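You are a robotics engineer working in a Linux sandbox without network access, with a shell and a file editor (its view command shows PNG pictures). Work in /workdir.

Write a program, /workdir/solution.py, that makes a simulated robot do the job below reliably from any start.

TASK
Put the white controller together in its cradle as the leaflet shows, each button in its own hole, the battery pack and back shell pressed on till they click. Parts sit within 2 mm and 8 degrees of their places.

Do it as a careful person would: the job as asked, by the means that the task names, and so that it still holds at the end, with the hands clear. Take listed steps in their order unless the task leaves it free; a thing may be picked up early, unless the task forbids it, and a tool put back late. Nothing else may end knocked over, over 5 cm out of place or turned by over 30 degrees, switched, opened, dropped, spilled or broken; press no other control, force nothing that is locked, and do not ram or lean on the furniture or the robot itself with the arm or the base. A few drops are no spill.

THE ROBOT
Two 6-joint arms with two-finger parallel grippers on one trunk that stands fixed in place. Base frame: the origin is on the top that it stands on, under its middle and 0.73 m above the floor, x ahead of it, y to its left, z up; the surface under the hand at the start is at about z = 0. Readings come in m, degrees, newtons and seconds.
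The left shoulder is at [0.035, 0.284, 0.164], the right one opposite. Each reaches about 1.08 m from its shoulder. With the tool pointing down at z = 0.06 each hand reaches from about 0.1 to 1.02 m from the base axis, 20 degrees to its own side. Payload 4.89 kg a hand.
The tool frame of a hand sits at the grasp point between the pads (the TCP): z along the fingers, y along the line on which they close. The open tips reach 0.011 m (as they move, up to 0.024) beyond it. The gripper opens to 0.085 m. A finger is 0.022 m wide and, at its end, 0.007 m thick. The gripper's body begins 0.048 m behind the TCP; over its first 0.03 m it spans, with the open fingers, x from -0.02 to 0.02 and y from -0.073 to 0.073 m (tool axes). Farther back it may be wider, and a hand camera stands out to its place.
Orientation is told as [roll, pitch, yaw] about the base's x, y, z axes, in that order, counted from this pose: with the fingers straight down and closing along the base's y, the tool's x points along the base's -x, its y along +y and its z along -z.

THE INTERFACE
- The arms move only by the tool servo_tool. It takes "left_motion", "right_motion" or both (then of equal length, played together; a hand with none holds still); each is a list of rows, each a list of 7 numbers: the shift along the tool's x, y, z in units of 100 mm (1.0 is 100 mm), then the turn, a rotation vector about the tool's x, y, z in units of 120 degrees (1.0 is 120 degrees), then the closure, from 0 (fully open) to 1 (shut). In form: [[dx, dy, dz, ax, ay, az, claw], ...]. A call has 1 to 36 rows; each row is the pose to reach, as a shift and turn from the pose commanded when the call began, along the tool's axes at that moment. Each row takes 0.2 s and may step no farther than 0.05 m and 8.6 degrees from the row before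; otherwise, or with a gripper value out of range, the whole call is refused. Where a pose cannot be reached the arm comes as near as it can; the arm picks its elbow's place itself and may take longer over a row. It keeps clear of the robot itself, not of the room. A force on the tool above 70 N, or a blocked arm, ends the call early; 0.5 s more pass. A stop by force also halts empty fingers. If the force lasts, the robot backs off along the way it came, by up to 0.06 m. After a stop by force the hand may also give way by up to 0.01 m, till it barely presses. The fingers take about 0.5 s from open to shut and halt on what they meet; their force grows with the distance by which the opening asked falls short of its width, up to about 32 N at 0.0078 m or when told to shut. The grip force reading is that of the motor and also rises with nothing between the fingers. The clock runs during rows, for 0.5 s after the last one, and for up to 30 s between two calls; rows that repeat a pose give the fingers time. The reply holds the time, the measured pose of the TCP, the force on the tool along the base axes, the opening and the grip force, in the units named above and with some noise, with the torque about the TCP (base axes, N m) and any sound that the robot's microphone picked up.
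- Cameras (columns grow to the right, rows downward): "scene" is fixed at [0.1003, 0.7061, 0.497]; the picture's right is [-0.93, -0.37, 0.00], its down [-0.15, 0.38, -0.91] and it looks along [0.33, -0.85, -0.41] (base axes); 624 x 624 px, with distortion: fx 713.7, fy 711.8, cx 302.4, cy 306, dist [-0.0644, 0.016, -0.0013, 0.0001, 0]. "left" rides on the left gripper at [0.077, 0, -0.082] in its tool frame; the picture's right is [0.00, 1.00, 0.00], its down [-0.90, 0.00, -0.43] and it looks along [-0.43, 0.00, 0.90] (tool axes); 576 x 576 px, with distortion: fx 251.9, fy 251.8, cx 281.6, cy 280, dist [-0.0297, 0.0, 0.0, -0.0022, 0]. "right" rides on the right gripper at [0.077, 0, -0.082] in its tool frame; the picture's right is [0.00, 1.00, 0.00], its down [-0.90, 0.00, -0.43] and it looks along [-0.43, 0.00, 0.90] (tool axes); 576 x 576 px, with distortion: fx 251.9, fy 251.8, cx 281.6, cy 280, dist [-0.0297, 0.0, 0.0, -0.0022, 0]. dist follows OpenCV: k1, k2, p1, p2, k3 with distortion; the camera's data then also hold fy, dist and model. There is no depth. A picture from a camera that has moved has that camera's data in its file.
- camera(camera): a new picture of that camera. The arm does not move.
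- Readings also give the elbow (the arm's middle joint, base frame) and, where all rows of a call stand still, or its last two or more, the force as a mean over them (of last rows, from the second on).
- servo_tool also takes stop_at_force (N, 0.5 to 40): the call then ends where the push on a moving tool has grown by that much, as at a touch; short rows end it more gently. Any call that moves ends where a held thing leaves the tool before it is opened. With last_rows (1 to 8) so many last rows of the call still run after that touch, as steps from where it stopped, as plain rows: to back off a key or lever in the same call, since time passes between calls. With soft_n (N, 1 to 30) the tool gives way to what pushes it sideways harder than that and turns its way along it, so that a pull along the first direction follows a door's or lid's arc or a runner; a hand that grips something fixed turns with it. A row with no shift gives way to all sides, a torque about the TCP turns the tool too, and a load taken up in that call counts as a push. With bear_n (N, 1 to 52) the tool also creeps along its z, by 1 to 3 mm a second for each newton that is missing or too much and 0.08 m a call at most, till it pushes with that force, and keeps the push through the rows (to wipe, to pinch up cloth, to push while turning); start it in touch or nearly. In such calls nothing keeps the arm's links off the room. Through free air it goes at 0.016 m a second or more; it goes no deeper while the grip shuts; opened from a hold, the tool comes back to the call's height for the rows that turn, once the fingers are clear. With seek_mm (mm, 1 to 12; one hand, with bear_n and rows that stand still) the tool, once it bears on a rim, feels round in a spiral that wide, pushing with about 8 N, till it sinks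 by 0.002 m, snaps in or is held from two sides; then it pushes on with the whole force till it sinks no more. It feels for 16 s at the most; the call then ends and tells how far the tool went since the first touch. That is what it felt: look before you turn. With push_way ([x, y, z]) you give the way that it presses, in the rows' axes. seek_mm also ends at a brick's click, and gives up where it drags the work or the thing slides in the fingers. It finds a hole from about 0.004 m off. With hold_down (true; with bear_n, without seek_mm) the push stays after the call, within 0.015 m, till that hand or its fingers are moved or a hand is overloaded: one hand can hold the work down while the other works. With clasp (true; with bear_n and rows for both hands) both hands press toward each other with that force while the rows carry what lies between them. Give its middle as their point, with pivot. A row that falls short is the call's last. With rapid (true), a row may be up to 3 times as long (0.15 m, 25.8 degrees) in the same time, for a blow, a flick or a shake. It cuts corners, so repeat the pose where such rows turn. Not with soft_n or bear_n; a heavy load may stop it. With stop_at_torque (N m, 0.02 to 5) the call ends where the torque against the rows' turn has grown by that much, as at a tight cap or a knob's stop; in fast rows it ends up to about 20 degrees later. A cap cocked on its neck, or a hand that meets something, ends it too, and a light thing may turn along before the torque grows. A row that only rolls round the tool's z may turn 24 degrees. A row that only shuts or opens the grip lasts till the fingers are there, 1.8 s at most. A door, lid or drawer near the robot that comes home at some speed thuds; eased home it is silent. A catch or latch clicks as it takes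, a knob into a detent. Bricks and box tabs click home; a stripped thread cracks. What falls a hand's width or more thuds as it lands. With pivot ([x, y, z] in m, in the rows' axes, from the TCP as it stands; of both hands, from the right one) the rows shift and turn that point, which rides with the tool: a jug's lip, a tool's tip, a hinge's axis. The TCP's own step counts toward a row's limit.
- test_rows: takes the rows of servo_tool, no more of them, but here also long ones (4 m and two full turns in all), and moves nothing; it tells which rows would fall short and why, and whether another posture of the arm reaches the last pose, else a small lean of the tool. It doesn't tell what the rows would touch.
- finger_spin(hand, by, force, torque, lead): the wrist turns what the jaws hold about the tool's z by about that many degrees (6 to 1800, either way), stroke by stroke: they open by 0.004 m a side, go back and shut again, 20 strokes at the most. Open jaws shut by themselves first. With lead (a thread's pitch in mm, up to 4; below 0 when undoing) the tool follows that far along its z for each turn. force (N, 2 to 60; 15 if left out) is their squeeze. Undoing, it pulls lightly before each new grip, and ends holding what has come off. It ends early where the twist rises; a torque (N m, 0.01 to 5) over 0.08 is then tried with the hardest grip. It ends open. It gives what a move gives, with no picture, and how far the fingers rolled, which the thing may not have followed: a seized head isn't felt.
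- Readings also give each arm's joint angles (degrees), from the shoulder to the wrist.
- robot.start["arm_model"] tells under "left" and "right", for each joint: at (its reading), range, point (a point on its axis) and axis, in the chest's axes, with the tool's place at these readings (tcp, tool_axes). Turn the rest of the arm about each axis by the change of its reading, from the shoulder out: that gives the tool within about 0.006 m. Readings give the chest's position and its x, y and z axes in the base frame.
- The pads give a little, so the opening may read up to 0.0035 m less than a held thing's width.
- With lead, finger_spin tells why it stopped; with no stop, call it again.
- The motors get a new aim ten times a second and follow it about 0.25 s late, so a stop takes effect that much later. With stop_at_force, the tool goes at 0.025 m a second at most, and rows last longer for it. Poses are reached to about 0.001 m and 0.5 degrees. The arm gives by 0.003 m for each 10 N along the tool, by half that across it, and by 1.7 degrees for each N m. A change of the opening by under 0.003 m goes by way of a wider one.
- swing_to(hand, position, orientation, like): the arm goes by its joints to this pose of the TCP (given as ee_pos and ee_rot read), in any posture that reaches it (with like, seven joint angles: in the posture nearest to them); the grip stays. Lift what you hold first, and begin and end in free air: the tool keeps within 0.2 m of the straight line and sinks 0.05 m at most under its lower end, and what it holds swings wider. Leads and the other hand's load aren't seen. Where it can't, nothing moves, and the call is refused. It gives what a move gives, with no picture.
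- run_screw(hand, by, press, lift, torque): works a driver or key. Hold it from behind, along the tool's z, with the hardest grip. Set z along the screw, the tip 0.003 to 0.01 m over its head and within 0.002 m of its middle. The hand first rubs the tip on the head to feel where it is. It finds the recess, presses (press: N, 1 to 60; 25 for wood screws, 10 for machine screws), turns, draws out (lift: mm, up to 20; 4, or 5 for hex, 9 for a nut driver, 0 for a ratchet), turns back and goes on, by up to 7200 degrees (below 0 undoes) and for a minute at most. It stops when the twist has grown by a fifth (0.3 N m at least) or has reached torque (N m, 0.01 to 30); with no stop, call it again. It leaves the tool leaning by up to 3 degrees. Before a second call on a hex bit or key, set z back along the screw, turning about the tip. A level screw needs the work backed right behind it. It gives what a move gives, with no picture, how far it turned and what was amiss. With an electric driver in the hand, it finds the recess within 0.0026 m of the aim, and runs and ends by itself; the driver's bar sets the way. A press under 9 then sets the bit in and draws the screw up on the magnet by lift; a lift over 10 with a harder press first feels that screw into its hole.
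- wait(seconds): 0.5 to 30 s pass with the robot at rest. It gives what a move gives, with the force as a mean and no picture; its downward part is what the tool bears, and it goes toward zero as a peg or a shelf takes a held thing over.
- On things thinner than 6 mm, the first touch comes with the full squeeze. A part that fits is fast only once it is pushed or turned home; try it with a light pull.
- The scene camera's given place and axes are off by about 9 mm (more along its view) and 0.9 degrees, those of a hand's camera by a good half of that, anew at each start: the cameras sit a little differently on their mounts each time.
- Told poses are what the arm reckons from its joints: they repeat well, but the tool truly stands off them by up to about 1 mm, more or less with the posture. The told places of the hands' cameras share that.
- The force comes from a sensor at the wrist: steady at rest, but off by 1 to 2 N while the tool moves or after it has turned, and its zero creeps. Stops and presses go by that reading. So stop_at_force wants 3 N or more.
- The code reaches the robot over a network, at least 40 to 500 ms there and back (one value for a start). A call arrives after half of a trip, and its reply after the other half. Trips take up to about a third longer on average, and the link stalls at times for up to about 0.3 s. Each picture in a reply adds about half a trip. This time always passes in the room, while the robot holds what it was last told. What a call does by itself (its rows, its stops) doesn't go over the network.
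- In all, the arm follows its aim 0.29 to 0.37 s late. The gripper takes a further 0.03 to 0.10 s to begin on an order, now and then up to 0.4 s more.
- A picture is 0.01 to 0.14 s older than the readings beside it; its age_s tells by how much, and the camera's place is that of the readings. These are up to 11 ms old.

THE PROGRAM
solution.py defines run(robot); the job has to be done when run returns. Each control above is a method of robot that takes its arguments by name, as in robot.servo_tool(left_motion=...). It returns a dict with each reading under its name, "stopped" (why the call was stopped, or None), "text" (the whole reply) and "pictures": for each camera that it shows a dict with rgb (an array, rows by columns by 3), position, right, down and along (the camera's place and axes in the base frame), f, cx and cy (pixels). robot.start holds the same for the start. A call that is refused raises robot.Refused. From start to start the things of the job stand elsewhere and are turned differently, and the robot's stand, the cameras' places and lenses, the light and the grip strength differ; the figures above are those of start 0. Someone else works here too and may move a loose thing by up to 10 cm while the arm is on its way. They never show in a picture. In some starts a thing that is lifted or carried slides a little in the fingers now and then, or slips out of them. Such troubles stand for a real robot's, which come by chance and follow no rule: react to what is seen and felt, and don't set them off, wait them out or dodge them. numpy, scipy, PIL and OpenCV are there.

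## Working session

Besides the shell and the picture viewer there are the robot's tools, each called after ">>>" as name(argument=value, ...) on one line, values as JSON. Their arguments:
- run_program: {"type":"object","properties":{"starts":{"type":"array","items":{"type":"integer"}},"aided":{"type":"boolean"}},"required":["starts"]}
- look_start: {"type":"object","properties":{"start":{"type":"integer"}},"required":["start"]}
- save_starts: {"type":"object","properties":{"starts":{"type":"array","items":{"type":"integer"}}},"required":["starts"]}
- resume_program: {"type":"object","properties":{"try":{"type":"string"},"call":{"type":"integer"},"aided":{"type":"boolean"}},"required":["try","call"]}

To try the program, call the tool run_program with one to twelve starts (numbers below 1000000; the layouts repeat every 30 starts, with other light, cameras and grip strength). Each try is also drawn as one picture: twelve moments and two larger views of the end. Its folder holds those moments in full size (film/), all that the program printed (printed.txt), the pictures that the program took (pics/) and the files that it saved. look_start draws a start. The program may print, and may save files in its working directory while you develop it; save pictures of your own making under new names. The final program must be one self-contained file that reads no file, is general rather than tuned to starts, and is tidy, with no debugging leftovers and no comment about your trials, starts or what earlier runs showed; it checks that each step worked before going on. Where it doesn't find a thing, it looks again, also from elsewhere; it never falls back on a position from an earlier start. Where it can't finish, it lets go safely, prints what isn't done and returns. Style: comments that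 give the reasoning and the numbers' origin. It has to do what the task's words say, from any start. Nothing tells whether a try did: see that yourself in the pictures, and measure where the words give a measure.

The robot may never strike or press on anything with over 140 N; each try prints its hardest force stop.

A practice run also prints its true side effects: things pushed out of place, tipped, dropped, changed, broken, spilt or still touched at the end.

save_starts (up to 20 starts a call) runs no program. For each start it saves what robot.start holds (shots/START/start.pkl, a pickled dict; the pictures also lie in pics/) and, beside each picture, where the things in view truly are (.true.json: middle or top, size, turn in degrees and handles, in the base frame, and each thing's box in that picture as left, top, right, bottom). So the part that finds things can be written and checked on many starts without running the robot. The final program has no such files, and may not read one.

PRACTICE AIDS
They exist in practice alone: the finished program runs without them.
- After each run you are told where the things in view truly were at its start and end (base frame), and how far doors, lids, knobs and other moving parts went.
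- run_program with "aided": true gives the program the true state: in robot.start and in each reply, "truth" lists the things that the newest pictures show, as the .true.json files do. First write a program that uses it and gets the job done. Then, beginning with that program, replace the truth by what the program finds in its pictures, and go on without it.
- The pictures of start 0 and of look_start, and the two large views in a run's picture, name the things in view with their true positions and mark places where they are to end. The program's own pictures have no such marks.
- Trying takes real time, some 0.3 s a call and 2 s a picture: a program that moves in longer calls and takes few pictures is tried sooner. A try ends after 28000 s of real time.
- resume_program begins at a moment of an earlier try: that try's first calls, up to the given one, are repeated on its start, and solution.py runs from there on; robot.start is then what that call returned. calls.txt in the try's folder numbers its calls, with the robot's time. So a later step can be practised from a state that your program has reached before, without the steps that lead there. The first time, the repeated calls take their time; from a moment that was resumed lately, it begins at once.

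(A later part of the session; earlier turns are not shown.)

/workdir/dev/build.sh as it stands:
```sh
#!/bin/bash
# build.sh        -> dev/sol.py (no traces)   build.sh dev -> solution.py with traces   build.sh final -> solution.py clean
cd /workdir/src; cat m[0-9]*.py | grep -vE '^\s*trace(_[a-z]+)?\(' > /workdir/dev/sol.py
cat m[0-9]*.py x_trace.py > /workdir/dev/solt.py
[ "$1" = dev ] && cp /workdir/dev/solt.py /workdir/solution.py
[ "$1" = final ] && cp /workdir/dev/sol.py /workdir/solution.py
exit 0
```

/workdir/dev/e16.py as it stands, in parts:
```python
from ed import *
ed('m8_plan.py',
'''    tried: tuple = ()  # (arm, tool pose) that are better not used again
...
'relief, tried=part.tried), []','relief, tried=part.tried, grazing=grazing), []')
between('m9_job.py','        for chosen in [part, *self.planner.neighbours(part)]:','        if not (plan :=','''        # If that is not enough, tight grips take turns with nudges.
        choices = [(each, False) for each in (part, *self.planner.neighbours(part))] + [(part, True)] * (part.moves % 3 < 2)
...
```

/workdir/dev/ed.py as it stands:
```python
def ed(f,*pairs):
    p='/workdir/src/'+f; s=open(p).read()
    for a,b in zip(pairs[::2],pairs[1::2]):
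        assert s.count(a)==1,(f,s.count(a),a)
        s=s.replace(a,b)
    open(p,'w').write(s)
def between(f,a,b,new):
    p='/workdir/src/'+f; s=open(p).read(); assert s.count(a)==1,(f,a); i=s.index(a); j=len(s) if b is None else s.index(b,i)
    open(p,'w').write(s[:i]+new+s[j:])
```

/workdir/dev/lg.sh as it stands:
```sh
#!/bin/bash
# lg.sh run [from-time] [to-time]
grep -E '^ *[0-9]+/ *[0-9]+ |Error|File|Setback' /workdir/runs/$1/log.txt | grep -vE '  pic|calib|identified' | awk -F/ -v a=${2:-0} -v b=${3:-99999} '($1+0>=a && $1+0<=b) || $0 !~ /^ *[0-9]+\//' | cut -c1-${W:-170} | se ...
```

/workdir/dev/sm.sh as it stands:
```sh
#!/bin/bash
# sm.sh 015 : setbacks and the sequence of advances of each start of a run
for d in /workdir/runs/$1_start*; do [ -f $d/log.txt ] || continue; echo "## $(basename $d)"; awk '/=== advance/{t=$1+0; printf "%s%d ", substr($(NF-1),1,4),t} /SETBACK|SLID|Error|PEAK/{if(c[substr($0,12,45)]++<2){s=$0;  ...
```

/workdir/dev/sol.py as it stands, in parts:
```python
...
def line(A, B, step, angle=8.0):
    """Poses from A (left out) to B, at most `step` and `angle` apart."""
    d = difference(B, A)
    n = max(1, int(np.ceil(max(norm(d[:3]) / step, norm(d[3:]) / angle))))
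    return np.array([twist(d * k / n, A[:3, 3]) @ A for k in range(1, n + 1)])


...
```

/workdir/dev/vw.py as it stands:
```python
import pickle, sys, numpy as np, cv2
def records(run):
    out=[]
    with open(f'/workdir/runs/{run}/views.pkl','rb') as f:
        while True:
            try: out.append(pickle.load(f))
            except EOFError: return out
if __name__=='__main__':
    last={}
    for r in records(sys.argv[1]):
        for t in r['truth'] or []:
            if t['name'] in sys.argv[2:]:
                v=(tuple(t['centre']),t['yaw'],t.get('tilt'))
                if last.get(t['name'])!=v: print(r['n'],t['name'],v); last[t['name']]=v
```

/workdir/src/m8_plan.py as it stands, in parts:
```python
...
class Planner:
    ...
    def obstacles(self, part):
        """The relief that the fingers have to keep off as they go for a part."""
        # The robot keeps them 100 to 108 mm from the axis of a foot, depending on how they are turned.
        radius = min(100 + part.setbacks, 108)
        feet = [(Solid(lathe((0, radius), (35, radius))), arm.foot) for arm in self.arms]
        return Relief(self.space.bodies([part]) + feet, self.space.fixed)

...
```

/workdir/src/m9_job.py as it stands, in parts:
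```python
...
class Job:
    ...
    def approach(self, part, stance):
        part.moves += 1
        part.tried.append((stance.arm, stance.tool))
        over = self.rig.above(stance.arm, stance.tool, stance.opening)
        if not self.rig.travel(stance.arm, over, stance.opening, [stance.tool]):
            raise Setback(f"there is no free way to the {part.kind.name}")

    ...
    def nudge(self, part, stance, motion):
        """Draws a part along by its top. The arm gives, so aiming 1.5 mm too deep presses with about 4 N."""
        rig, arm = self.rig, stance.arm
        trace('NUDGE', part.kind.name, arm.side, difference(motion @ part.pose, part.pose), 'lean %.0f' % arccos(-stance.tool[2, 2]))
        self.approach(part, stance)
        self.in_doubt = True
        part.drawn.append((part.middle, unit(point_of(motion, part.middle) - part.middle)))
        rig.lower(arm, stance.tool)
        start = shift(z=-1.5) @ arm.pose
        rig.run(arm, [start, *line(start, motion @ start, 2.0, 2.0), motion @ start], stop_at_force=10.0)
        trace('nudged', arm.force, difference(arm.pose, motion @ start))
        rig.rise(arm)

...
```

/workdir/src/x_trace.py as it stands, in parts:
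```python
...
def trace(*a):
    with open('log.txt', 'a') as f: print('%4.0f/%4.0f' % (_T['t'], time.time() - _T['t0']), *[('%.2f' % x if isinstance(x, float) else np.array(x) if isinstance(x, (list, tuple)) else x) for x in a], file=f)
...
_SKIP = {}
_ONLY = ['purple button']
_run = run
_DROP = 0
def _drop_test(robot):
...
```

```bash
cd /workdir; W=150 dev/lg.sh 036_start113 | grep -vE 'gauged|review|JUDGE|advance' | awk '/test_rows/{if(n++>0)next} !/test_rows/{n=0} {print}' | head -60
```

```text
 920/ 92 measured 2 score 0.93 rival 0.57 agree 0.94 purple button [-119.7 352.4 8.9] tilt 0 yaw -79 TRUE err [ 0.5 0.3 -0.2] tilt 0 yaw 177.0
 920/ 94 NUDGE purple button right [12.12 -7. 0. 0. 0. 0. ] lean 24
 938/ 104 lower [-0.21 0.9 0.17 0. 0. 0.15] [-0.2 -0.1 0.9]
 940/ 106 nudged [-0.7 0.8 -0.5] [ 0.57 -0.87 -0.2 0. 0. 0. ]
 969/ 131 measured 2 score 0.89 rival 0.54 agree 0.95 purple button [-119.8 352.2 9.3] tilt 0 yaw -81 TRUE err [ 0.4 -0.9 0.1] tilt 0 yaw 174.0
 969/ 132 NUDGE purple button right [12.12 7. 0. 0. 0. 0. ] lean 24
 989/ 143 lower [ 0.73 0.6 0.58 0.13 -0.13 0.17] [0.4 0.3 0.6]
 992/ 146 nudged [-0.6 0. -0.2] [-0.44 -0.35 -0.8 -0.06 0.06 0.04]
1020/ 168 measured 2 score 0.94 rival 0.54 agree 0.94 purple button [-120. 352.5 8.6] tilt 0 yaw -97 TRUE err [ 0.2 -0.5 -0.6] tilt 0 yaw 174.0
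1020/ 169 NUDGE purple button right [ 0. -14. 0. 0. 0. 0.] lean 24
1040/ 181 lower [ 0.07 -0.05 0.32 0.2 0.05 -0.13] [ 0.7 -0.6 0.9]
1042/ 183 nudged [-0.4 0.2 0. ] [ 0.02 0.4 -0.1 -0.03 -0.1 0. ]
1072/ 212 measured 2 score 0.88 rival 0.53 agree 0.91 purple button [-119.5 341.1 6.1] tilt 81 yaw -174 TRUE err [-0.1 0.1 -0.1] tilt 81 yaw -177
1072/ 213 NUDGE purple button right [14. 0. 0. 0. 0. 0.] lean 24
1092/ 225 lower [ 0.58 0.22 0.32 0.24 -0.17 -0.07] [ 0.1 0.5 -0.2]
1094/ 227 nudged [-0.4 -0.4 0.7] [0.4 0.21 0.2 0. 0. 0. ]
1122/ 250 measured 2 score 0.90 rival 0.59 agree 0.92 purple button [-119.6 340.9 6.2] tilt 81 yaw -175 TRUE err [-0.3 -0.1 0.1] tilt 81 yaw -177
1122/ 252 NUDGE purple button right [ 7. 12.12 0. 0. 0. 0. ] lean 24
1140/ 263 lower [ 0.56 0.38 0.33 -0.03 -0.1 0.15] [-0.4 0.7 0.6]
1143/ 265 nudged [ 0.1 0. -0.3] [-0.55 -0.81 -0.1 0. 0. 0. ]
1170/ 287 measured 2 score 0.89 rival 0.54 agree 0.83 purple button [-119.7 341. 5.9] tilt 81 yaw -174 TRUE err [-0.3 -0. -0.2] tilt 81 yaw -177
1170/ 289 !!! SETBACK there is no room to take the purple button
1185/ 307 measured 2 score 0.85 rival 0.64 agree 0.94 purple button [-119.4 341.1 6.3] tilt 81 yaw -173 TRUE err [-0.1 0. 0.1] tilt 81 yaw -177
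1185/ 310 !!! SETBACK there is no room to take the purple button
1206/ 333 measured 2 score 0.90 rival 0.57 agree 0.84 purple button [-119.5 341.1 6.3] tilt 81 yaw -174 TRUE err [-0.1 0.1 0.1] tilt 81 yaw -177
1206/ 335 !!! SETBACK there is no room to take the purple button
1227/ 360 measured 2 score 0.92 rival 0.54 agree 0.85 purple button [-119.6 341.2 5.8] tilt 81 yaw -174 TRUE err [-0.2 0.2 -0.4] tilt 81 yaw -177
1227/ 362 !!! SETBACK there is no room to take the purple button
1242/ 380 measured 2 score 0.80 rival 0.61 agree 0.92 purple button [-119.8 341.2 6. ] tilt 81 yaw -175 TRUE err [-0.5 0.2 -0.1] tilt 81 yaw -177
1242/ 382 !!! SETBACK there is no room to take the purple button
1264/ 408 measured 2 score 0.90 rival 0.58 agree 0.90 purple button [-119.8 341.2 6.2] tilt 81 yaw -175 TRUE err [-0.4 0.1 -0. ] tilt 81 yaw -177
1264/ 410 !!! SETBACK there is no room to take the purple button
1286/ 437 measured 2 score 0.91 rival 0.56 agree 0.82 purple button [-119.3 341. 6.1] tilt 81 yaw -174 TRUE err [ 0.1 -0.1 -0. ] tilt 81 yaw -177
1286/ 439 !!! SETBACK there is no room to take the purple button
1298/ 451 END PEAK MB 522 cpu 53
```

```bash
cd /workdir/dev && python3 - <<'EOF'
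from ed import *
ed('m9_job.py','''[start, *line(start, motion @ start, 2.0, 2.0), motion @ start]''','''[start, start, *line(start, motion @ start, 2.0, 2.0), motion @ start]''')
ed('x_trace.py',"_ONLY = ['purple button']","_ONLY = []","_DROP = 0","_DROP = 7")
EOF
./build.sh dev; cd ..; python3 -c "import solution"; sed -n 1,22p src/m9_job.py; grep -n -A16 "def nudge" src/m9_job.py; grep -c NUDGE runs/02*/log.txt | grep -v ':0' | tr '\n' ' '; grep -c "GIVEN UP" runs/02*/log.txt | grep -v ':0' | tr '\n' ' '; grep -c "TEST DROP" runs/02*/log.txt | grep -v ':0' | tr '\n' ' '
```

```text
# ------------------------------------------------------------------------ the job

class Job:
    SETBACKS, MOVES = 12, 20  # a part is given up after so many of either
    TIME = 4000.0  # seconds; four times what the job takes

    def __init__(self, robot):
        self.rig = Rig(robot)
        self.space = self.rig.space
        self.bench = Bench(self.rig)
        self.planner = Planner(self.rig)
        self.in_doubt = False  # whether the shell has to be looked over before the next part is taken

    def approach(self, part, stance):
        part.moves += 1
        part.tried.append((stance.arm, stance.tool))
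        over = self.rig.above(stance.arm, stance.tool, stance.opening)
        if not self.rig.travel(stance.arm, over, stance.opening, [stance.tool]):
            raise Setback(f"there is no free way to the {part.kind.name}")

126:    def nudge(self, part, stance, motion):
127-        """Draws a part along by its top. The arm gives, so aiming 1.5 mm too deep presses with about 4 N."""
128-        rig, arm = self.rig, stance.arm
129-        trace('NUDGE', part.kind.name, arm.side, difference(motion @ part.pose, part.pose), 'lean %.0f' % arccos(-stance.tool[2, 2]))
130-        self.approach(part, stance)
131-        self.in_doubt = True
132-        part.drawn.append((part.middle, unit(point_of(motion, part.middle) - part.middle)))
133-        rig.lower(arm, stance.tool)
134-        start = shift(z=-1.5) @ arm.pose
135-        rig.run(arm, [start, start, *line(start, motion @ start, 2.0, 2.0), motion @ start], stop_at_force=10.0)
136-        trace('nudged', arm.force, difference(arm.pose, motion @ start))
137-        rig.rise(arm)
138-
139-    def review(self):
140-        """Looks the shell over. If a push on one corner has tipped it in its cradle, the high corner is pushed back."""
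141-        shell, view = self.bench.find_shell()
142-        rim = placed(shell, prism(OUTLINE, [RIM]))
runs/022_start62/log.txt:13 runs/022_start65/log.txt:11 runs/022_start72/log.txt:5 runs/022_start75/log.txt:19 runs/022_start79/log.txt:1 runs/023_start62/log.txt:7 runs/023_start65/log.txt:20 runs/023_start75/log.txt:2 runs/022_start62/log.txt:2 runs/022_start63/log.txt:11 runs/022_start65/log.txt:1 runs/022_start72/log.txt:12 runs/022_start75/log.txt:5 runs/023_start62/log.txt:1 runs/023_start65/log.txt:3 runs/023_start75/log.txt:1 runs/022_start62/log.txt:14 runs/022_start63/log.txt:6 runs/022_start65/log.txt:14 runs/022_start72/log.txt:5 runs/022_start75/log.txt:4 runs/022_start79/log.txt:14 runs/023_start62/log.txt:14 runs/023_start65/log.txt:14 runs/023_start75/log.txt:14 
```

>>> run_program(starts=[51,52,53], aided=true)

```text
start 51: the program ran to its end; ended at 1584 s after 781 calls; force stops 0; side effects: none; picture: runs/037_start51/film.png
truly, at the start (base frame, m): orange button middle [0.27, 0.285, 0.023], turned -73.0 degrees; teal button middle [0.209, 0.232, 0.013], turned -113.0 degrees; purple button middle [0.204, -0.169, 0.009], turned -160.0 degrees; pink button middle [0.364, 0.162, 0.023], turned 150.0 degrees; thumb stick middle [0.195, 0.28, 0.011], turned 117.0 degrees; thumb stick middle [0.416, 0.256, 0.028], turned -55.0 degrees; cross pad middle [0.348, 0.325, 0.009], turned 117.0 degrees; rumble motor middle [0.269, 0.32, 0.009], turned 113.0 degrees; rumble motor middle [0.218, 0.121, 0.023], turned -174.0 degrees; shoulder key middle [0.193, -0.261, 0.006], turned -178.0 degrees; shoulder key middle [0.197, 0.051, 0.006], turned -26.0 degrees; circuit board middle [0.447, -0.015, 0.029], turned -90.0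 degrees; battery pack middle [0.337, -0.12, 0.019], turned -16.0 degrees; back shell middle [0.402, -0.239, 0.026], turned 93.0 degrees; controller leaflet middle [0.611, -0.066, 0.133], turned -90.0 degrees; green work board middle [0.355, -0.015, 0.019], turned -90.0 degrees
truly, at the end (base frame, m): thumb stick middle [0.319, 0.004, 0.031], turned -134.0 degrees; thumb stick middle [0.319, -0.035, 0.031], turned 117.0 degrees; back shell middle [0.317, -0.015, 0.058], turned -90.0 degrees; front shell middle [0.317, -0.015, 0.041], turned -90.0 degrees; green work board middle [0.355, -0.015, 0.019], turned -90.0 degrees; controller leaflet middle [0.611, -0.066, 0.133], turned -90.0 degrees
Setback: the teal button has left the fingers.
Setback: the pink button has left the fingers.
Setback: the purple button has left the fingers.
Setback: the orange button has left the fingers.
Setback: the thumb stick has left the fingers.
Setback: the thumb stick has left the fingers.
Setback: the cross pad has left the fingers.
Setback: the shoulder key has left the fingers.
Setback: the shoulder key is not where it was seen.
Setback: the shoulder key has left the fingers.
Setback: the shoulder key is not where it was seen.
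Setback: the rumble motor has left the fingers.
Setback: the rumble motor has left the fingers.
Setback: the rumble motor has left the fingers.
Setback: the circuit board has left the fingers.
Setback: the battery pack has left the fingers.
Setback: the back shell has left the fingers.
Setback: the back shell has left the fingers.
[]

start 52: the program ran to its end; ended at 2054 s after 905 calls; force stops 0; side effects: none; picture: runs/037_start52/film.png
truly, at the start (base frame, m): orange button middle [0.201, 0.038, 0.006], turned -95.0 degrees; teal button middle [0.354, 0.207, 0.023], turned -19.0 degrees; purple button middle [0.194, 0.326, 0.009], turned -109.0 degrees; pink button middle [0.274, 0.183, 0.023], turned -43.0 degrees; thumb stick middle [0.271, 0.379, 0.014], turned -100.0 degrees; thumb stick middle [0.218, -0.02, 0.028], turned 148.0 degrees; cross pad middle [0.236, 0.261, 0.023], turned 174.0 degrees; rumble motor middle [0.188, 0.283, 0.009], turned 150.0 degrees; rumble motor middle [0.494, 0.15, 0.023], turned -33.0 degrees; shoulder key middle [0.361, -0.151, 0.02], turned 33.0 degrees; circuit board middle [0.447, 0.035, 0.029], turned -90.0 degrees; battery pack middle [0.4, -0.236, 0.019], turned -135.0 degrees; back shell middle [0.169, -0.154, 0.02], turned -89.0 degrees; controller leaflet middle [0.629, 0.027, 0.133], turned -89.0 degrees; front shell middle [0.316, 0.035, 0.041], turned -90.0 degrees; green work board middle [0.355, 0.035, 0.019], turned -90.0 degrees
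truly, at the end (base frame, m): orange button middle [0.348, 0.283, 0.023], turned 105.0 degrees; shoulder key middle [0.375, -0.012, 0.039], turned -90.0 degrees; back shell middle [0.317, 0.035, 0.058], turned -90.0 degrees; front shell middle [0.317, 0.035, 0.041], turned -90.0 degrees; green work board middle [0.355, 0.035, 0.019], turned -90.0 degrees; controller leaflet middle [0.629, 0.027, 0.133], turned -89.0 degrees
Setback: the teal button has left the fingers.
Setback: the pink button has left the fingers.
Setback: there is no free way to the purple button.
Setback: the purple button has left the fingers.
Setback: the orange button has left the fingers.
Setback: the fingers met something 10 mm before the orange button.
Setback: there is no room to take the purple button.
Setback: the orange button does not stay in its seat.
Setback: the orange button does not stay in its seat.
Setback: the orange button does not stay in its seat.
Setback: the orange button does not stay in its seat.
given up: the orange button does not stay in its seat
Setback: the thumb stick has left the fingers.
Setback: the thumb stick has left the fingers.
Setback: the cross pad has left the fingers.
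Setback: the shoulder key has left the fingers.
Setback: the shoulder key has left the fingers.
Setback: the rumble motor has left the fingers.
Setback: the rumble motor has left the fingers.
Setback: the circuit board has left the fingers.
Setback: the battery pack has left the fingers.
Setback: the back shell has left the fingers.
Setback: the back shell has left the fingers.
[]

start 53: the program ran to its end; ended at 2344 s after 1026 calls; force stops 0; side effects: none; picture: runs/037_start53/film.png
truly, at the start (base frame, m): orange button middle [0.458, 0.202, 0.006], turned -87.0 degrees; teal button middle [0.328, 0.282, 0.023], turned 139.0 degrees; purple button middle [0.133, 0.294, 0.009], turned 179.0 degrees; pink button middle [0.254, 0.187, 0.023], turned 82.0 degrees; thumb stick middle [0.126, 0.234, 0.014], turned 148.0 degrees; thumb stick middle [0.121, 0.07, 0.014], turned 162.0 degrees; cross pad middle [0.188, 0.322, 0.023], turned -156.0 degrees; rumble motor middle [0.429, 0.133, 0.023], turned 131.0 degrees; rumble motor middle [0.384, 0.325, 0.023], turned -157.0 degrees; shoulder key middle [0.125, 0.14, 0.006], turned 120.0 degrees; shoulder key middle [0.214, -0.063, 0.02], turned 31.0 degrees; circuit board middle [0.397, 0.035, 0.029], turned -90.0 degrees; battery pack middle [0.376, -0.064, 0.019], turned -15.0 degrees; back shell middle [0.344, -0.238, 0.026], turned 81.0 degrees; controller leaflet middle [0.58, 0.035, 0.133], turned -90.0 degrees; front shell middle [0.266, 0.035, 0.041], turned -90.0 degrees
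truly, at the end (base frame, m): orange button middle [0.304, 0.08, 0.036], turned 50.0 degrees; thumb stick middle [0.267, 0.015, 0.031], turned 88.0 degrees; thumb stick middle [0.268, 0.055, 0.031], turned 50.0 degrees; cross pad middle [0.291, -0.011, 0.036], turned 0.0 degrees; rumble motor middle [0.232, -0.02, 0.041], turned 89.0 degrees; rumble motor middle [0.233, 0.09, 0.042], turned 91.0 degrees; shoulder key middle [0.324, -0.013, 0.039], turned -91.0 degrees; shoulder key middle [0.325, 0.082, 0.039], turned -90.0 degrees; circuit board middle [0.285, 0.034, 0.051], turned -90.0 degrees; battery pack middle [0.279, 0.034, 0.052], turned -90.0 degrees; back shell middle [0.324, -0.149, 0.026], turned 140.0 degrees; front shell middle [0.266, 0.035, 0.041], turned -90.0 degrees; green work board middle [0.305, 0.035, 0.019], turned -90.0 degrees; controller leaflet middle [0.58, 0.035, 0.133], turned -90.0 degrees
Setback: the teal button has left the fingers.
Setback: the teal button has left the fingers.
Setback: the pink button has left the fingers.
Setback: the pink button has left the fingers.
Setback: the purple button has left the fingers.
Setback: the orange button has left the fingers.
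Setback: the fingers shut to 0 mm, not on the pink button's 12.
Setback: the thumb stick has left the fingers.
Setback: the thumb stick has left the fingers.
Setback: there is no free way to the cross pad.
Setback: the cross pad has left the fingers.
Setback: the cross pad has left the fingers.
Setback: the shoulder key has left the fingers.
Setback: the shoulder key has left the fingers.
Setback: the rumble motor has left the fingers.
Setback: the rumble motor has left the fingers.
Setback: the circuit board has left the fingers.
Setback: the battery pack has left the fingers.
Setback: the back shell has left the fingers.
given up: it takes too long
['back shell']
```

```bash
cd /workdir && cp dev/final_v2.py solution.py; dev/sm.sh 037 | cut -c1-140 | sed -n '/start52/,/start53/p' | head -30; grep -h -B4 "no free way" runs/037_start5[23]/log.txt | cut -c1-230; grep -h NUDGE runs/037*/log.txt | wc -l
```

```text
## 037_start52
teal77 
    135 !!! SETBACK the teal button has left the fingers
teal161 pink211 
    248 !!! SETBACK the pink button has left the fingers
purp267 
    297 !!! SETBACK there is no free way to the purple button
purp305 
    349 !!! SETBACK the purple button has left the fingers
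oran373 oran420 oran475 
    510 !!! SETBACK the orange button has left the fingers
oran532 
    581 !!! SETBACK the fingers met something 10 mm before the orange button
purp596 
    636 !!! SETBACK there is no room to take the purple button
purp648 oran721 oran757 oran785 oran823 oran854 
    906 !!! SETBACK the orange button does not stay in its seat
    913 !!! SETBACK the orange button does not stay in its seat
oran913 thum1001 
   1034 !!! SETBACK the thumb stick has left the fingers
thum1060 
   1095 !!! SETBACK the thumb stick has left the fingers
cros1119 
   1158 !!! SETBACK the cross pad has left the fingers
cros1184 shou1242 
   1276 !!! SETBACK the shoulder key has left the fingers
shou1311 shou1362 shou1414 
   1456 !!! SETBACK the shoulder key has left the fingers
purp1482 shou1494 rumb1535 
   1568 !!! SETBACK the rumble motor has left the fingers
 287/ 444   test_rows: ['right_motion'] right hand would fall short: row 17 (row 17: the arm would meet the robot's body; short by 0.008 m and 0.0 degrees; no clear posture reaches the last pose from here; it does with the tool tu
 297/ 451   test_rows: ['right_motion'] right hand would fall short: row 17 (row 17: the arm would meet the robot's body; short by 0.008 m and 0.0 degrees; no clear posture reaches the last pose from here; it does with the tool tu
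 297/ 452   test_rows: ['right_motion'] right hand would fall short: row 17 (row 17: the arm would meet the robot's body; short by 0.008 m and 0.0 degrees; no clear posture reaches the last pose from here; it does with the tool tu
 297/ 453   test_rows: ['right_motion'] right hand would fall short: row 17 (row 17: the arm would meet the robot's body; short by 0.008 m and 0.0 degrees; no clear posture reaches the last pose from here; it does with the tool tu
 297/ 453 !!! SETBACK there is no free way to the purple button
--
1298/1706   test_rows: ['left_motion'] left hand would fall short: row 34, 35, 36 (row 34: the arm would meet the robot's body; short by 0.006 m and 2.0 degrees; no clear posture reaches the last pose from here; it does with the t
1302/1709   test_rows: ['left_motion'] left hand would fall short: row 30, 31, 32 (row 30: the arm would meet the robot's body; short by 0.007 m and 2.0 degrees; no clear posture reaches the last pose from here; it does with the t
1302/1710   test_rows: ['left_motion'] left hand would fall short: row 34, 35, 36 (row 34: the arm would meet the robot's body; short by 0.006 m and 1.0 degrees; no clear posture reaches the last pose from here; it does with the t
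1302/1711   test_rows: ['left_motion'] left hand would fall short: row 34, 35, 36 (row 34: the arm would meet the robot's body; short by 0.006 m and 2.0 degrees; no clear posture reaches the last pose from here; it does with the t
1302/1711 !!! SETBACK there is no free way to the cross pad
4
```

```bash
cd /workdir && t0=$(grep "TEST DROP orange" runs/037_start52/log.txt | cut -d/ -f1); t1=$(grep "GIVEN UP" runs/037_start52/log.txt | cut -d/ -f1); W=150 dev/lg.sh 037_start52 $t0 $t1 | grep -vE 'gauged|review|JUDGE|check score|held|test_rows|stopped' | head -120
```

```text
 507/ 665 TEST DROP orange button [ -4.05 -19.34 -0. ]
 510/ 667 !!! SETBACK the orange button has left the fingers
 511/ 667 === seek orange button
 524/ 683 measured 2 score 0.72 rival 0.34 agree 0.80 orange button [22.6 25.7 43.6] tilt 55 yaw -91 TRUE err [-0.2 0.6 0.4] tilt 55 yaw 106.0
 532/ 690 === advance orange button
 540/ 699 measured 2 score 0.73 rival 0.40 agree 0.87 orange button [22.7 25.4 43.7] tilt 55 yaw -80 TRUE err [-0.2 0.4 0.5] tilt 55 yaw 106.0
 550/ 715 measured 2 score 0.56 rival 0.37 agree 1.00 purple button [19.4 36.8 41.1] tilt 55 yaw 40 TRUE err [ 0.5 -0.3 -0.1] tilt 55 yaw -143.0
 550/ 728 plan left w 12 costs 17.4 1.1 3.1 open 15 24 lean 42 15 seat None
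 581/ 755 lower [-1.53 0.74 10.13 0.03 0.34 -0.17] [-2.4 -0.4 0.3]
 581/ 755 !!! SETBACK the fingers met something 10 mm before the orange button
 596/ 773 === advance purple button
 606/ 788 measured 2 score 0.50 rival 0.36 agree 1.00 purple button [19.9 36.5 41.3] tilt 47 yaw 31 TRUE err [ 0.1 -0.6 0. ] tilt 47 yaw -142.0
 614/ 800 measured 3 score 0.52 rival 0.33 agree 1.00 purple button [19.9 36.6 41.4] tilt 47 yaw 56 TRUE err [-0. -0.5 0.1] tilt 47 yaw -142.0
 620/ 812 measured 4 score 0.51 rival 0.30 agree 1.00 purple button [19.9 36.6 41.4] tilt 47 yaw 47 TRUE err [-0. -0.5 0.2] tilt 47 yaw -142.0
 636/ 826 measured 2 score 0.72 rival 0.56 agree 0.89 orange button [23.4 25.5 42.7] tilt 54 yaw -88 TRUE err [-0.4 -0.6 -0.5] tilt 57 yaw 104.0
 636/ 827 !!! SETBACK there is no room to take the purple button
 648/ 837 === advance purple button
 657/ 846 measured 2 score 0.45 rival 0.44 agree 0.98 purple button [19.7 36.4 41.4] tilt 45 yaw 47 TRUE err [-0.1 -0.6 0.2] tilt 47 yaw -142.0
 663/ 857 measured 3 score 0.50 rival 0.34 agree 1.00 purple button [19.7 36.6 41.4] tilt 45 yaw 48 TRUE err [-0.1 -0.5 0.1] tilt 47 yaw -142.0
 677/ 878 measured 4 score 0.51 rival 0.29 agree 1.00 purple button [19.8 36.5 41.5] tilt 46 yaw 47 TRUE err [-0.1 -0.6 0.2] tilt 47 yaw -142.0
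 677/ 879 plan right w 12 costs 12.9 5.4 5.3 open 19 24 lean 46 0 seat 0
 696/ 902 lower [ 0.47 -0.3 0.5 0.15 -0.11 -0.19] [-0.7 0.4 0.3]
 697/ 904 shut 12.40 12.40 [-0.9 0.8 0.4]
 715/ 932 lower [-0.02 -0.14 -0.88 -0.03 0.23 0.1 ] [-0.1 0.2 1.1]
 717/ 934 lower [-0.2 0.1 0.16 -0.07 0.21 -0.02] [-1.5 -0.8 -0.2]
 721/ 945 === advance orange button
 734/ 962 measured 2 score 0.68 rival 0.39 agree 0.82 orange button [25.6 27. 39.2] tilt 90 yaw -69 TRUE err [-0.2 -0.1 -0. ] tilt 90 yaw 112.0
 734/ 965 NUDGE orange button left [ 7. 12.12 0. 0. 0. 0. ] lean 0
 744/ 975 lower [ 0.4 0.55 0.45 -0.07 0.12 -0.08] [ 1.3 0.8 -0.3]
 747/ 981 nudged [-1. -0.5 0.2] [ 0.1 -0.92 0.5 0. 0. 0. ]
 757/ 996 === advance orange button
 764/1006 measured 2 score 0.73 rival 0.28 agree 0.83 orange button [28.6 34.2 38.9] tilt 90 yaw -67 TRUE err [-1.3 -0.9 -0.3] tilt 90 yaw 112.0
 764/1008 NUDGE orange button left [ -7. -12.12 0. 0. 0. 0. ] lean 0
 776/1019 lower [-0.14 0.34 0.27 -0.17 0.26 -0.38] [-0.2 -0.1 0. ]
 779/1026 nudged [0.2 1.1 2.7] [ 0.1 -0.28 0.6 0.08 -0.29 0.1 ]
 785/1038 === advance orange button
 793/1051 measured 2 score 0.71 rival 0.43 agree 0.93 orange button [24.4 26.1 39.2] tilt 90 yaw -72 TRUE err [-0.4 0. -0.1] tilt 90 yaw 108.0
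 793/1055 NUDGE orange button right [-12.12 -7. 0. 0. 0. 0. ] lean 24
 809/1070 lower [ 0.04 0.22 0.46 -0.17 -0.14 -0.12] [ 0.1 0.6 -0.3]
 812/1074 nudged [ 0.1 0.2 -0.2] [ 0.14 0.78 -0.2 -0. -0. 0.1 ]
 823/1089 === advance orange button
 832/1102 measured 2 score 0.79 rival 0.29 agree 0.78 orange button [24. 25.6 38.6] tilt 85 yaw -73 TRUE err [-0.9 -0.5 -0.7] tilt 84 yaw 114.0
 832/1107 NUDGE orange button left [-12.12 7. 0. 0. 0. 0. ] lean 24
 843/1119 lower [-0.22 0.15 -0.5 -0. 0. 0.12] [-1.2 -0.1 1. ]
 847/1126 nudged [ 1.3 -0.5 0.1] [-0.08 -0.7 0. 0. 0. 0. ]
 854/1140 === advance orange button
 862/1152 measured 2 score 0.84 rival 0.40 agree 0.62 orange button [20.2 24.1 39. ] tilt 90 yaw -54 TRUE err [-0.7 -1. -0.3] tilt 90 yaw 126.0
 862/1163 plan right w 18 costs 10.1 0.3 1.5 open 22 30 lean 43 0 seat None
 884/1185 lower [ 0.01 -0.39 -0.08 -0.05 -0.19 -0.06] [0.1 1. 0.7]
 886/1186 shut 18.00 17.60 [-0.1 0.6 0.4]
 888/1189 no put 0 inf
 888/1189 no put None inf
 902/1212 lower [ 0.24 0.22 1.07 -0.27 -0. -0.16] [-0.3 0.1 1.6]
 906/1217 !!! SETBACK the orange button does not stay in its seat
 913/1229 !!! SETBACK the orange button does not stay in its seat
 913/1229 === advance orange button
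 920/1240 measured 2 score 0.81 rival 0.31 agree 1.00 orange button [ -25. -191.7 20.8] tilt 89 yaw -1 TRUE err [1. 0.2 0.5] tilt 90 yaw 180.0
 920/1246 plan right w 12 costs 10.0 5.9 2.4 open 24 24 lean 44 45 seat None
 944/1266 lower [-0.14 0.41 -0.4 0.12 -0.11 -0.14] [ 0.2 -0.4 0.5]
 945/1268 shut 12.40 12.40 [ 0.7 -0.4 -0.4]
 948/1271 no put 0 inf
 958/1289 no put after measuring 12.72
 981/1323 lower [-0.33 0.4 -0.16 -0.27 -0.14 0.14] [-0.1 0.1 -0.2]
 985/1326 !!! SETBACK the orange button does not stay in its seat
1001/1344 !!! SETBACK the orange button does not stay in its seat
1001/1344 !!! GIVEN UP the orange button does not stay in its seat
1001/1344 === advance thumb stick
```

```bash
cd /workdir/dev && python3 - <<'EOF'
from ed import *
ed('x_trace.py',"_DROP = 7","_DROP = 0")
ed('m8_plan.py','''# The robot keeps them 100 to 108 mm from the axis of a foot, depending on how they are turned.''','''# As test_rows tells, the robot keeps them 100 to 108 mm from a foot's axis, by how they are turned.''')
ed('m9_job.py','''    def approach(self, part, stance):
''','''    def approach(self, part, stance):
        """Brings the hand over a stance. The attempt is noted, so that the next one is made another way."""
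''')
EOF
./build.sh final; cd ..; cp solution.py dev/final_v3.py; python3 -c "import solution"; grep -c "trace(" solution.py; awk 'length>120' solution.py; wc -l solution.py; md5sum solution.py; grep -nE "open\(|pickle|start [0-9]|runs?/" solution.py; diff dev/final_v2.py solution.py
```

```text
0
2336 solution.py
c09871137057e1853c237e8525823ff8  solution.py
381a382,385
>     def foot(self):
>         return inv(self.frame) @ self.mirror @ shift(*self.shoulder[:2])
> 
>     @property
448,449c452
<         return [inv(self.frame) @ self.mirror @ shift(*self.shoulder[:2]) @ turn("z", pan)
<                 @ shift(far, WRIST_SIDE, high) @ self.mirror @ TOOL_DOWN
---
>         return [self.foot @ turn("z", pan) @ shift(far, WRIST_SIDE, high) @ self.mirror @ TOOL_DOWN
592c595
<     def usable(self, arm, poses, others=None):
---
>     def usable(self, arm, poses, others=None, spare=ROOMY):
594c597
<         good = self.slack(arm, poses) > self.ROOMY
---
>         good = self.slack(arm, poses) > spare
597c600
<             good[good] = np.max(gaps, 0) > self.ROOMY + 3
---
>             good[good] = np.max(gaps, 0) > spare + 3
1595c1598
<         self.tried = []  # (arm, tool pose) with which it was taken before
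---
>         self.tried = []  # (arm, tool pose) with which it was approached before
1897a1901,1905
> def repetition(tried, arm, tools):
>     """A cost for using an arm again, and more so in the same way."""
>     return sum((each is arm) * (0.5 + 1.5 * (angle_between(tools, tool) < 25)) for each, tool in tried)
> 
> 
1914a1923,1929
>     def obstacles(self, part):
>         """The relief that the fingers have to keep off as they go for a part."""
>         # As test_rows tells, the robot keeps them 100 to 108 mm from a foot's axis, by how they are turned.
>         radius = min(100 + part.setbacks, 108)
>         feet = [(Solid(lathe((0, radius), (35, radius))), arm.foot) for arm in self.arms]
>         return Relief(self.space.bodies([part]) + feet, self.space.fixed)
> 
1920,1922c1935
<         costs = (lean / 18) ** 1.5 + 8 * abs(first[:, 2, 1])
<         for each, tool in site.tried:
<             costs += (each is arm) * (0.5 + 1.5 * (angle_between(first, tool) < 25))
---
>         costs = (lean / 18) ** 1.5 + 8 * abs(first[:, 2, 1]) + repetition(site.tried, arm, first)
1994c2007
<         relief = self.space.relief(part)
---
>         relief = self.obstacles(part)
2025c2038
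<         relief, ways = self.space.relief(part), []
---
>         relief, ways = self.obstacles(part), []
2064c2077
<         relief, own, hand = self.space.relief(part), Relief([(part.kind.solid, part.pose)]), gripper(0)
---
>         relief, own, hand = self.obstacles(part), Relief([(part.kind.solid, part.pose)]), gripper(0)
2073c2086,2089
<         for motion, arm in product(self.drags(part, relief), self.arms_for(part)):
---
>         spare = max(0.0, Space.ROOMY - part.setbacks)  # this is the last resort, so the arms may get ever tighter
>         costs = [np.where(self.space.usable(arm, tools, spare=spare), costs + 0.3 * arm.effort(tools), np.inf)
>                  + arm.foreign(part.middle) + repetition(part.tried, arm, tools) for arm in self.arms]
>         for motion in self.drags(part, relief):
2076,2078c2092,2095
<             if len(ks := np.flatnonzero((room > 1.0) & self.space.usable(arm, tools))):
<                 k = ks[np.argmin(costs[ks] - 0.5 * room[ks].clip(0, 3) + 0.3 * arm.effort(tools[ks]))]
<                 return Stance(costs[k], arm, tools[k]), motion
---
>             totals = np.where(room > 1.0, costs - 0.5 * room.clip(0, 3), np.inf)
>             if np.isfinite(totals).any():
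>                 side, k = np.unravel_index(totals.argmin(), totals.shape)
>                 return Stance(totals[side, k], self.arms[side], tools[k]), motion
2099a2117,2124
>     def approach(self, part, stance):
>         """Brings the hand over a stance. The attempt is noted, so that the next one is made another way."""
>         part.moves += 1
>         part.tried.append((stance.arm, stance.tool))
>         over = self.rig.above(stance.arm, stance.tool, stance.opening)
>         if not self.rig.travel(stance.arm, over, stance.opening, [stance.tool]):
>             raise Setback(f"there is no free way to the {part.kind.name}")
> 
2102,2105c2127
<         part.moves += 1
<         part.tried.append((arm, stance.tool))
<         if not rig.travel(arm, rig.above(arm, stance.tool, stance.opening), stance.opening, [stance.tool]):
<             raise Setback(f"there is no free way to the {kind.name}")
---
>         self.approach(part, stance)
2201a2224
>         self.approach(part, stance)
2204,2208c2227,2230
<         if rig.travel(arm, rig.above(arm, stance.tool, 0), 0, [stance.tool]):
<             rig.lower(arm, stance.tool, force=3.0)
<             start = shift(z=-1.5) @ arm.pose
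<             rig.run(arm, [start, *line(start, motion @ start, 2.0, 2.0), motion @ start], stop_at_force=10.0)
<             rig.rise(arm)
---
>         rig.lower(arm, stance.tool)
>         start = shift(z=-1.5) @ arm.pose
>         rig.run(arm, [start, start, *line(start, motion @ start, 2.0, 2.0), motion @ start], stop_at_force=10.0)
>         rig.rise(arm)
2243d2264
<         part.moves += 1
2244a2266
>             part.moves += 1
2298c2320
<                 rig.lower(arm, shift(z=tip_reach(arm.gap) - arm.pose[2, 3]) @ arm.pose, force=3.0)
---
>                 rig.lower(arm, shift(z=tip_reach(arm.gap) - arm.pose[2, 3]) @ arm.pose)
```

>>> run_program(starts=[114,115,116,117,118])

```text
start 114: the program ran to its end; ended at 961 s after 573 calls; force stops 0; side effects: none; picture: runs/038_start114/film.png
truly, at the start (base frame, m): orange button middle [0.456, 0.155, 0.023], turned 143.0 degrees; teal button middle [0.511, 0.011, 0.009], turned -147.0 degrees; purple button middle [0.431, 0.267, 0.023], turned 114.0 degrees; pink button middle [0.219, -0.108, 0.023], turned -24.0 degrees; thumb stick middle [0.378, 0.268, 0.028], turned 37.0 degrees; thumb stick middle [0.226, 0.178, 0.028], turned 52.0 degrees; cross pad middle [0.301, 0.297, 0.023], turned 85.0 degrees; rumble motor middle [0.423, -0.117, 0.023], turned -95.0 degrees; rumble motor middle [0.192, 0.269, 0.009], turned -152.0 degrees; shoulder key middle [0.511, -0.12, 0.006], turned -109.0 degrees; shoulder key middle [0.22, 0.095, 0.02], turned -61.0 degrees; circuit board middle [0.447, -0.015, 0.029], turned -90.0 degrees; battery pack middle [0.274, -0.38, 0.005], turned -23.0 degrees; back shell middle [0.411, -0.268, 0.026], turned 81.0 degrees; controller leaflet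 middle [0.63, -0.015, 0.133], turned -90.0 degrees; green work board middle [0.355, -0.015, 0.019], turned -90.0 degrees
truly, at the end (base frame, m): shoulder key middle [0.374, 0.034, 0.039], turned -90.0 degrees; shoulder key middle [0.375, -0.062, 0.039], turned -89.0 degrees; back shell middle [0.317, -0.015, 0.058], turned -90.0 degrees; front shell middle [0.317, -0.015, 0.041], turned -89.0 degrees; green work board middle [0.355, -0.015, 0.019], turned -90.0 degrees; controller leaflet middle [0.63, -0.015, 0.133], turned -90.0 degrees
Setback: the purple button has left the fingers.
Setback: the thumb stick has left the fingers.
Setback: the thumb stick no longer lies as it did.
Setback: the thumb stick is not where it was seen.
Setback: the cross pad stopped 8.6 mm above its seat.
Setback: the cross pad stopped 8.4 mm above its seat.
Setback: the cross pad stopped 8.3 mm above its seat.
The controller is put together.

start 115: the program ran to its end; ended at 1134 s after 582 calls; force stops 0; side effects: none; picture: runs/038_start115/film.png
truly, at the start (base frame, m): orange button middle [0.367, 0.385, 0.023], turned -90.0 degrees; teal button middle [0.359, 0.194, 0.023], turned -66.0 degrees; purple button middle [0.402, 0.311, 0.023], turned 99.0 degrees; pink button middle [0.371, 0.348, 0.023], turned -42.0 degrees; thumb stick middle [0.453, 0.173, 0.014], turned 24.0 degrees; cross pad middle [0.264, 0.415, 0.014], turned -36.0 degrees; rumble motor middle [0.431, -0.047, 0.023], turned 9.0 degrees; shoulder key middle [0.138, 0.039, 0.006], turned -78.0 degrees; circuit board middle [0.397, 0.085, 0.029], turned -90.0 degrees; battery pack middle [0.144, -0.211, 0.013], turned -149.0 degrees; back shell middle [0.349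, -0.228, 0.026], turned -61.0 degrees; controller leaflet middle [0.58, 0.085, 0.133], turned -90.0 degrees; front shell middle [0.266, 0.085, 0.041], turned -90.0 degrees; green work board middle [0.305, 0.085, 0.019], turned -90.0 degrees
truly, at the end (base frame, m): shoulder key middle [0.324, 0.134, 0.039], turned -90.0 degrees; shoulder key middle [0.324, 0.037, 0.039], turned -90.0 degrees; back shell middle [0.266, 0.085, 0.058], turned -89.0 degrees; front shell middle [0.266, 0.085, 0.041], turned -89.0 degrees; green work board middle [0.305, 0.085, 0.019], turned -90.0 degrees; controller leaflet middle [0.58, 0.085, 0.133], turned -90.0 degrees
Setback: the purple button is not where it was seen.
The controller is put together.

start 116: the program ran to its end; ended at 774 s after 445 calls; force stops 0; side effects: none; picture: runs/038_start116/film.png
truly, at the start (base frame, m): orange button middle [0.219, 0.189, 0.023], turned 75.0 degrees; teal button middle [0.178, 0.136, 0.009], turned 142.0 degrees; purple button middle [0.176, -0.151, 0.009], turned -35.0 degrees; pink button middle [0.209, -0.231, 0.009], turned -140.0 degrees; thumb stick middle [0.386, 0.134, 0.028], turned -48.0 degrees; thumb stick middle [0.38, 0.0, 0.028], turned -9.0 degrees; cross pad middle [0.198, -0.05, 0.009], turned -169.0 degrees; rumble motor middle [0.419, 0.196, 0.023], turned 96.0 degrees; rumble motor middle [0.261, 0.226, 0.009], turned 167.0 degrees; shoulder key middle [0.178, -0.186, 0.006], turned -47.0 degrees; shoulder key middle [0.314, -0.432, 0.02], turned -70.0 degrees; circuit board middle [0.447, -0.115, 0.029], turned -90.0 degrees; battery pack middle [0.269, -0.271, 0.019], turned -138.0 degrees; back shell middle [0.382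, -0.32, 0.026], turned -90.0 degrees; controller leaflet middle [0.615, -0.147, 0.133], turned -90.0 degrees; front shell middle [0.317, -0.115, 0.041], turned -90.0 degrees
truly, at the end (base frame, m): back shell middle [0.316, -0.115, 0.058], turned -90.0 degrees; front shell middle [0.316, -0.115, 0.041], turned -90.0 degrees; green work board middle [0.355, -0.115, 0.019], turned -90.0 degrees; controller leaflet middle [0.615, -0.147, 0.133], turned -90.0 degrees
The controller is put together.

start 117: the program ran to its end; ended at 1074 s after 591 calls; force stops 0; side effects: none; picture: runs/038_start117/film.png
truly, at the start (base frame, m): orange button middle [0.43, 0.155, 0.023], turned 51.0 degrees; teal button middle [0.135, 0.259, 0.009], turned 19.0 degrees; purple button middle [0.229, 0.262, 0.023], turned 32.0 degrees; pink button middle [0.144, -0.059, 0.009], turned 140.0 degrees; thumb stick middle [0.298, 0.235, 0.028], turned 84.0 degrees; thumb stick middle [0.376, 0.238, 0.028], turned 100.0 degrees; cross pad middle [0.438, 0.242, 0.023], turned 16.0 degrees; rumble motor middle [0.184, 0.163, 0.023], turned 30.0 degrees; rumble motor middle [0.408, 0.085, 0.023], turned 21.0 degrees; shoulder key middle [0.282, -0.301, 0.02], turned 157.0 degrees; shoulder key middle [0.175, 0.019, 0.02], turned 140.0 degrees; circuit board middle [0.397, -0.015, 0.029], turned -90.0 degrees; battery pack middle [0.156, -0.184, 0.013], turned -90.0 degrees; back shell middle [0.327, -0.19, 0.026], turned 87.0 degrees; controller leaflet middle [0.574, -0.013, 0.133], turned -89.0 degrees
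truly, at the end (base frame, m): shoulder key middle [0.325, 0.033, 0.039], turned -90.0 degrees; shoulder key middle [0.325, -0.063, 0.039], turned -90.0 degrees; back shell middle [0.267, -0.015, 0.058], turned -90.0 degrees; front shell middle [0.267, -0.015, 0.041], turned -90.0 degrees; green work board middle [0.305, -0.015, 0.019], turned -90.0 degrees; controller leaflet middle [0.574, -0.013, 0.133], turned -89.0 degrees
Setback: the purple button has left the fingers.
Setback: the shoulder key no longer lies as it did.
Setback: the shoulder key is not where it was seen.
The controller is put together.

start 118: the program ran to its end; ended at 923 s after 452 calls; force stops 0; side effects: none; picture: runs/038_start118/film.png
truly, at the start (base frame, m): orange button middle [0.225, 0.222, 0.023], turned -109.0 degrees; teal button middle [0.395, 0.127, 0.023], turned -89.0 degrees; purple button middle [0.157, -0.225, 0.009], turned -61.0 degrees; pink button middle [0.318, 0.098, 0.023], turned -139.0 degrees; thumb stick middle [0.4, 0.206, 0.028], turned 175.0 degrees; thumb stick middle [0.137, -0.078, 0.014], turned -108.0 degrees; cross pad middle [0.312, 0.225, 0.023], turned 73.0 degrees; rumble motor middle [0.188, 0.193, 0.023], turned 162.0 degrees; rumble motor middle [0.203, 0.096, 0.023], turned -149.0 degrees; shoulder key middle [0.383, -0.267, 0.02], turned 173.0 degrees; shoulder key middle [0.454, -0.194, 0.015], turned 43.0 degrees; circuit board middle [0.397, -0.065, 0.029], turned -90.0 degrees; battery pack middle [0.187, -0.014, 0.019], turned 151.0 degrees; back shell middle [0.333, -0.385, 0.026], turned 73.0 degrees; controller leaflet middle [0.58, -0.065, 0.133], turned -90.0 degrees; green work board middle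 [0.305, -0.065, 0.019], turned -90.0 degrees
truly, at the end (base frame, m): shoulder key middle [0.324, -0.113, 0.039], turned -90.0 degrees; shoulder key middle [0.324, -0.018, 0.039], turned -90.0 degrees; back shell middle [0.266, -0.065, 0.058], turned -90.0 degrees; front shell middle [0.266, -0.065, 0.041], turned -90.0 degrees; green work board middle [0.305, -0.065, 0.019], turned -90.0 degrees; controller leaflet middle [0.58, -0.065, 0.133], turned -90.0 degrees
The controller is put together.
```

```bash
cd /workdir; cat dev/cs.py; ls runs/038_start114/ ; ls runs/038_start114/pics | wc -l; ls runs/038_start114/pics | tail -4; cat runs/038_start114/pics/$(ls runs/038_start114/pics | grep json | tail -1); cat dev/ver.py
```

```text
# cs.py RUN t0 t1 [every] [size] : contact sheet of the program's pictures between two times
import sys,glob,cv2,numpy as np
from show import load,sheet
d='/workdir/runs/'+sys.argv[1]; t0,t1=map(float,sys.argv[2:4]); ev=int((sys.argv[4:]+[1])[0]); sz=int((sys.argv[5:]+[180])[0])
ts=[float(l.split()[1]) for l in open(d+'/calls.txt') if 'camera' in l]; fs=sorted(glob.glob(d+'/pics/*.png'),key=lambda f:int(f.split('/')[-1].split('_')[0]))[-len(ts):]
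ims=[]
for t,f in [(t,f) for t,f in zip(ts,fs) if t0<=t<=t1][::ev]:
    i=cv2.resize(load(f)[::-1,::-1],(sz,sz),interpolation=cv2.INTER_AREA); cv2.putText(i,'%d %s'%(t,f.split('/')[-1][:5]),(3,14),0,0.45,(255,255,0),1); ims.append(i)
sheet(ims,1290//sz,'/tmp/s.png'); print(len(ims))
calls.txt
film
film.png
pics
printed.txt
solution.py
358
610_right.json
610_right.png
612_right.json
612_right.png
{"position": [0.4321, -0.0165, 0.1771], "right": [-0.0055, -1.0, 0.0001], "down": [-0.7913, 0.0044, 0.6114], "along": [-0.6114, 0.0032, -0.7913], "f": 251.9, "cx": 281.6, "cy": 280.0, "fy": 251.8, "dist": [-0.0297, 0.0, 0.0, -0.0022, 0], "model": "radial", "age_s": 0.034}import glob,sys,pickle,numpy as np
from vw import records
N={'teal button':[(11,59,35.8)],'pink button':[(-2,46,35.8)],'purple button':[(11,33,35.8)],'orange button':[(24,46,35.8)],'thumb stick':[(-12,20,31),(-12,-20,31)],'cross pad':[(11,-46,36)],'shoulder key':[(44.6,48,39),(44.6,-48,39)],'rumble motor':[(-47,56,41.6),(-47,-56,41.6)],'circuit board':[(6,0,51)],'battery pack':[(0,0,52.4)],'back shell':[(-13.4,0,58)]}
for d in sorted(glob.glob('/workdir/runs/%s_*'%sys.argv[1])):
    R=records(d.split('/')[-1]); last={}; sh=None
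    for r in R:
        ts=r['truth'] or []; sh=next((t for t in ts if t['name']=='front shell'),sh)
        for t in ts if sh else []:
            if t['name'] in N:
                a=np.radians(sh['yaw']+90); v=(np.array(t['centre'])-sh['centre'])*1000; p=np.array([v[0]*np.cos(a)+v[1]*np.sin(a)-13.4,-v[0]*np.sin(a)+v[1]*np.cos(a),t['centre'][2]*1000])
                for k,s in enumerate(N[t['name']]):
                    if (e:=np.linalg.norm(p-s))<12:
                        per={'cross pad':90,'rumble motor':180,'battery pack':180}.get(t['name'],360); y=0 if 'button' in t['name'] or 'stick' in t['name'] else (t['yaw']-sh['yaw']+per/2)%per-per/2
                        last[t['name'],k]=(e,t.get('tilt') or 0,y,r['n'])
    print(d[-11:],len(last),len(R),' '.join('%s %.1f/%d/%d'%(k[0].split()[-1][:3],*v[:3]) for k,v in last.items()),'snaps',open(d+'/log.txt').read().count('snap'))
```

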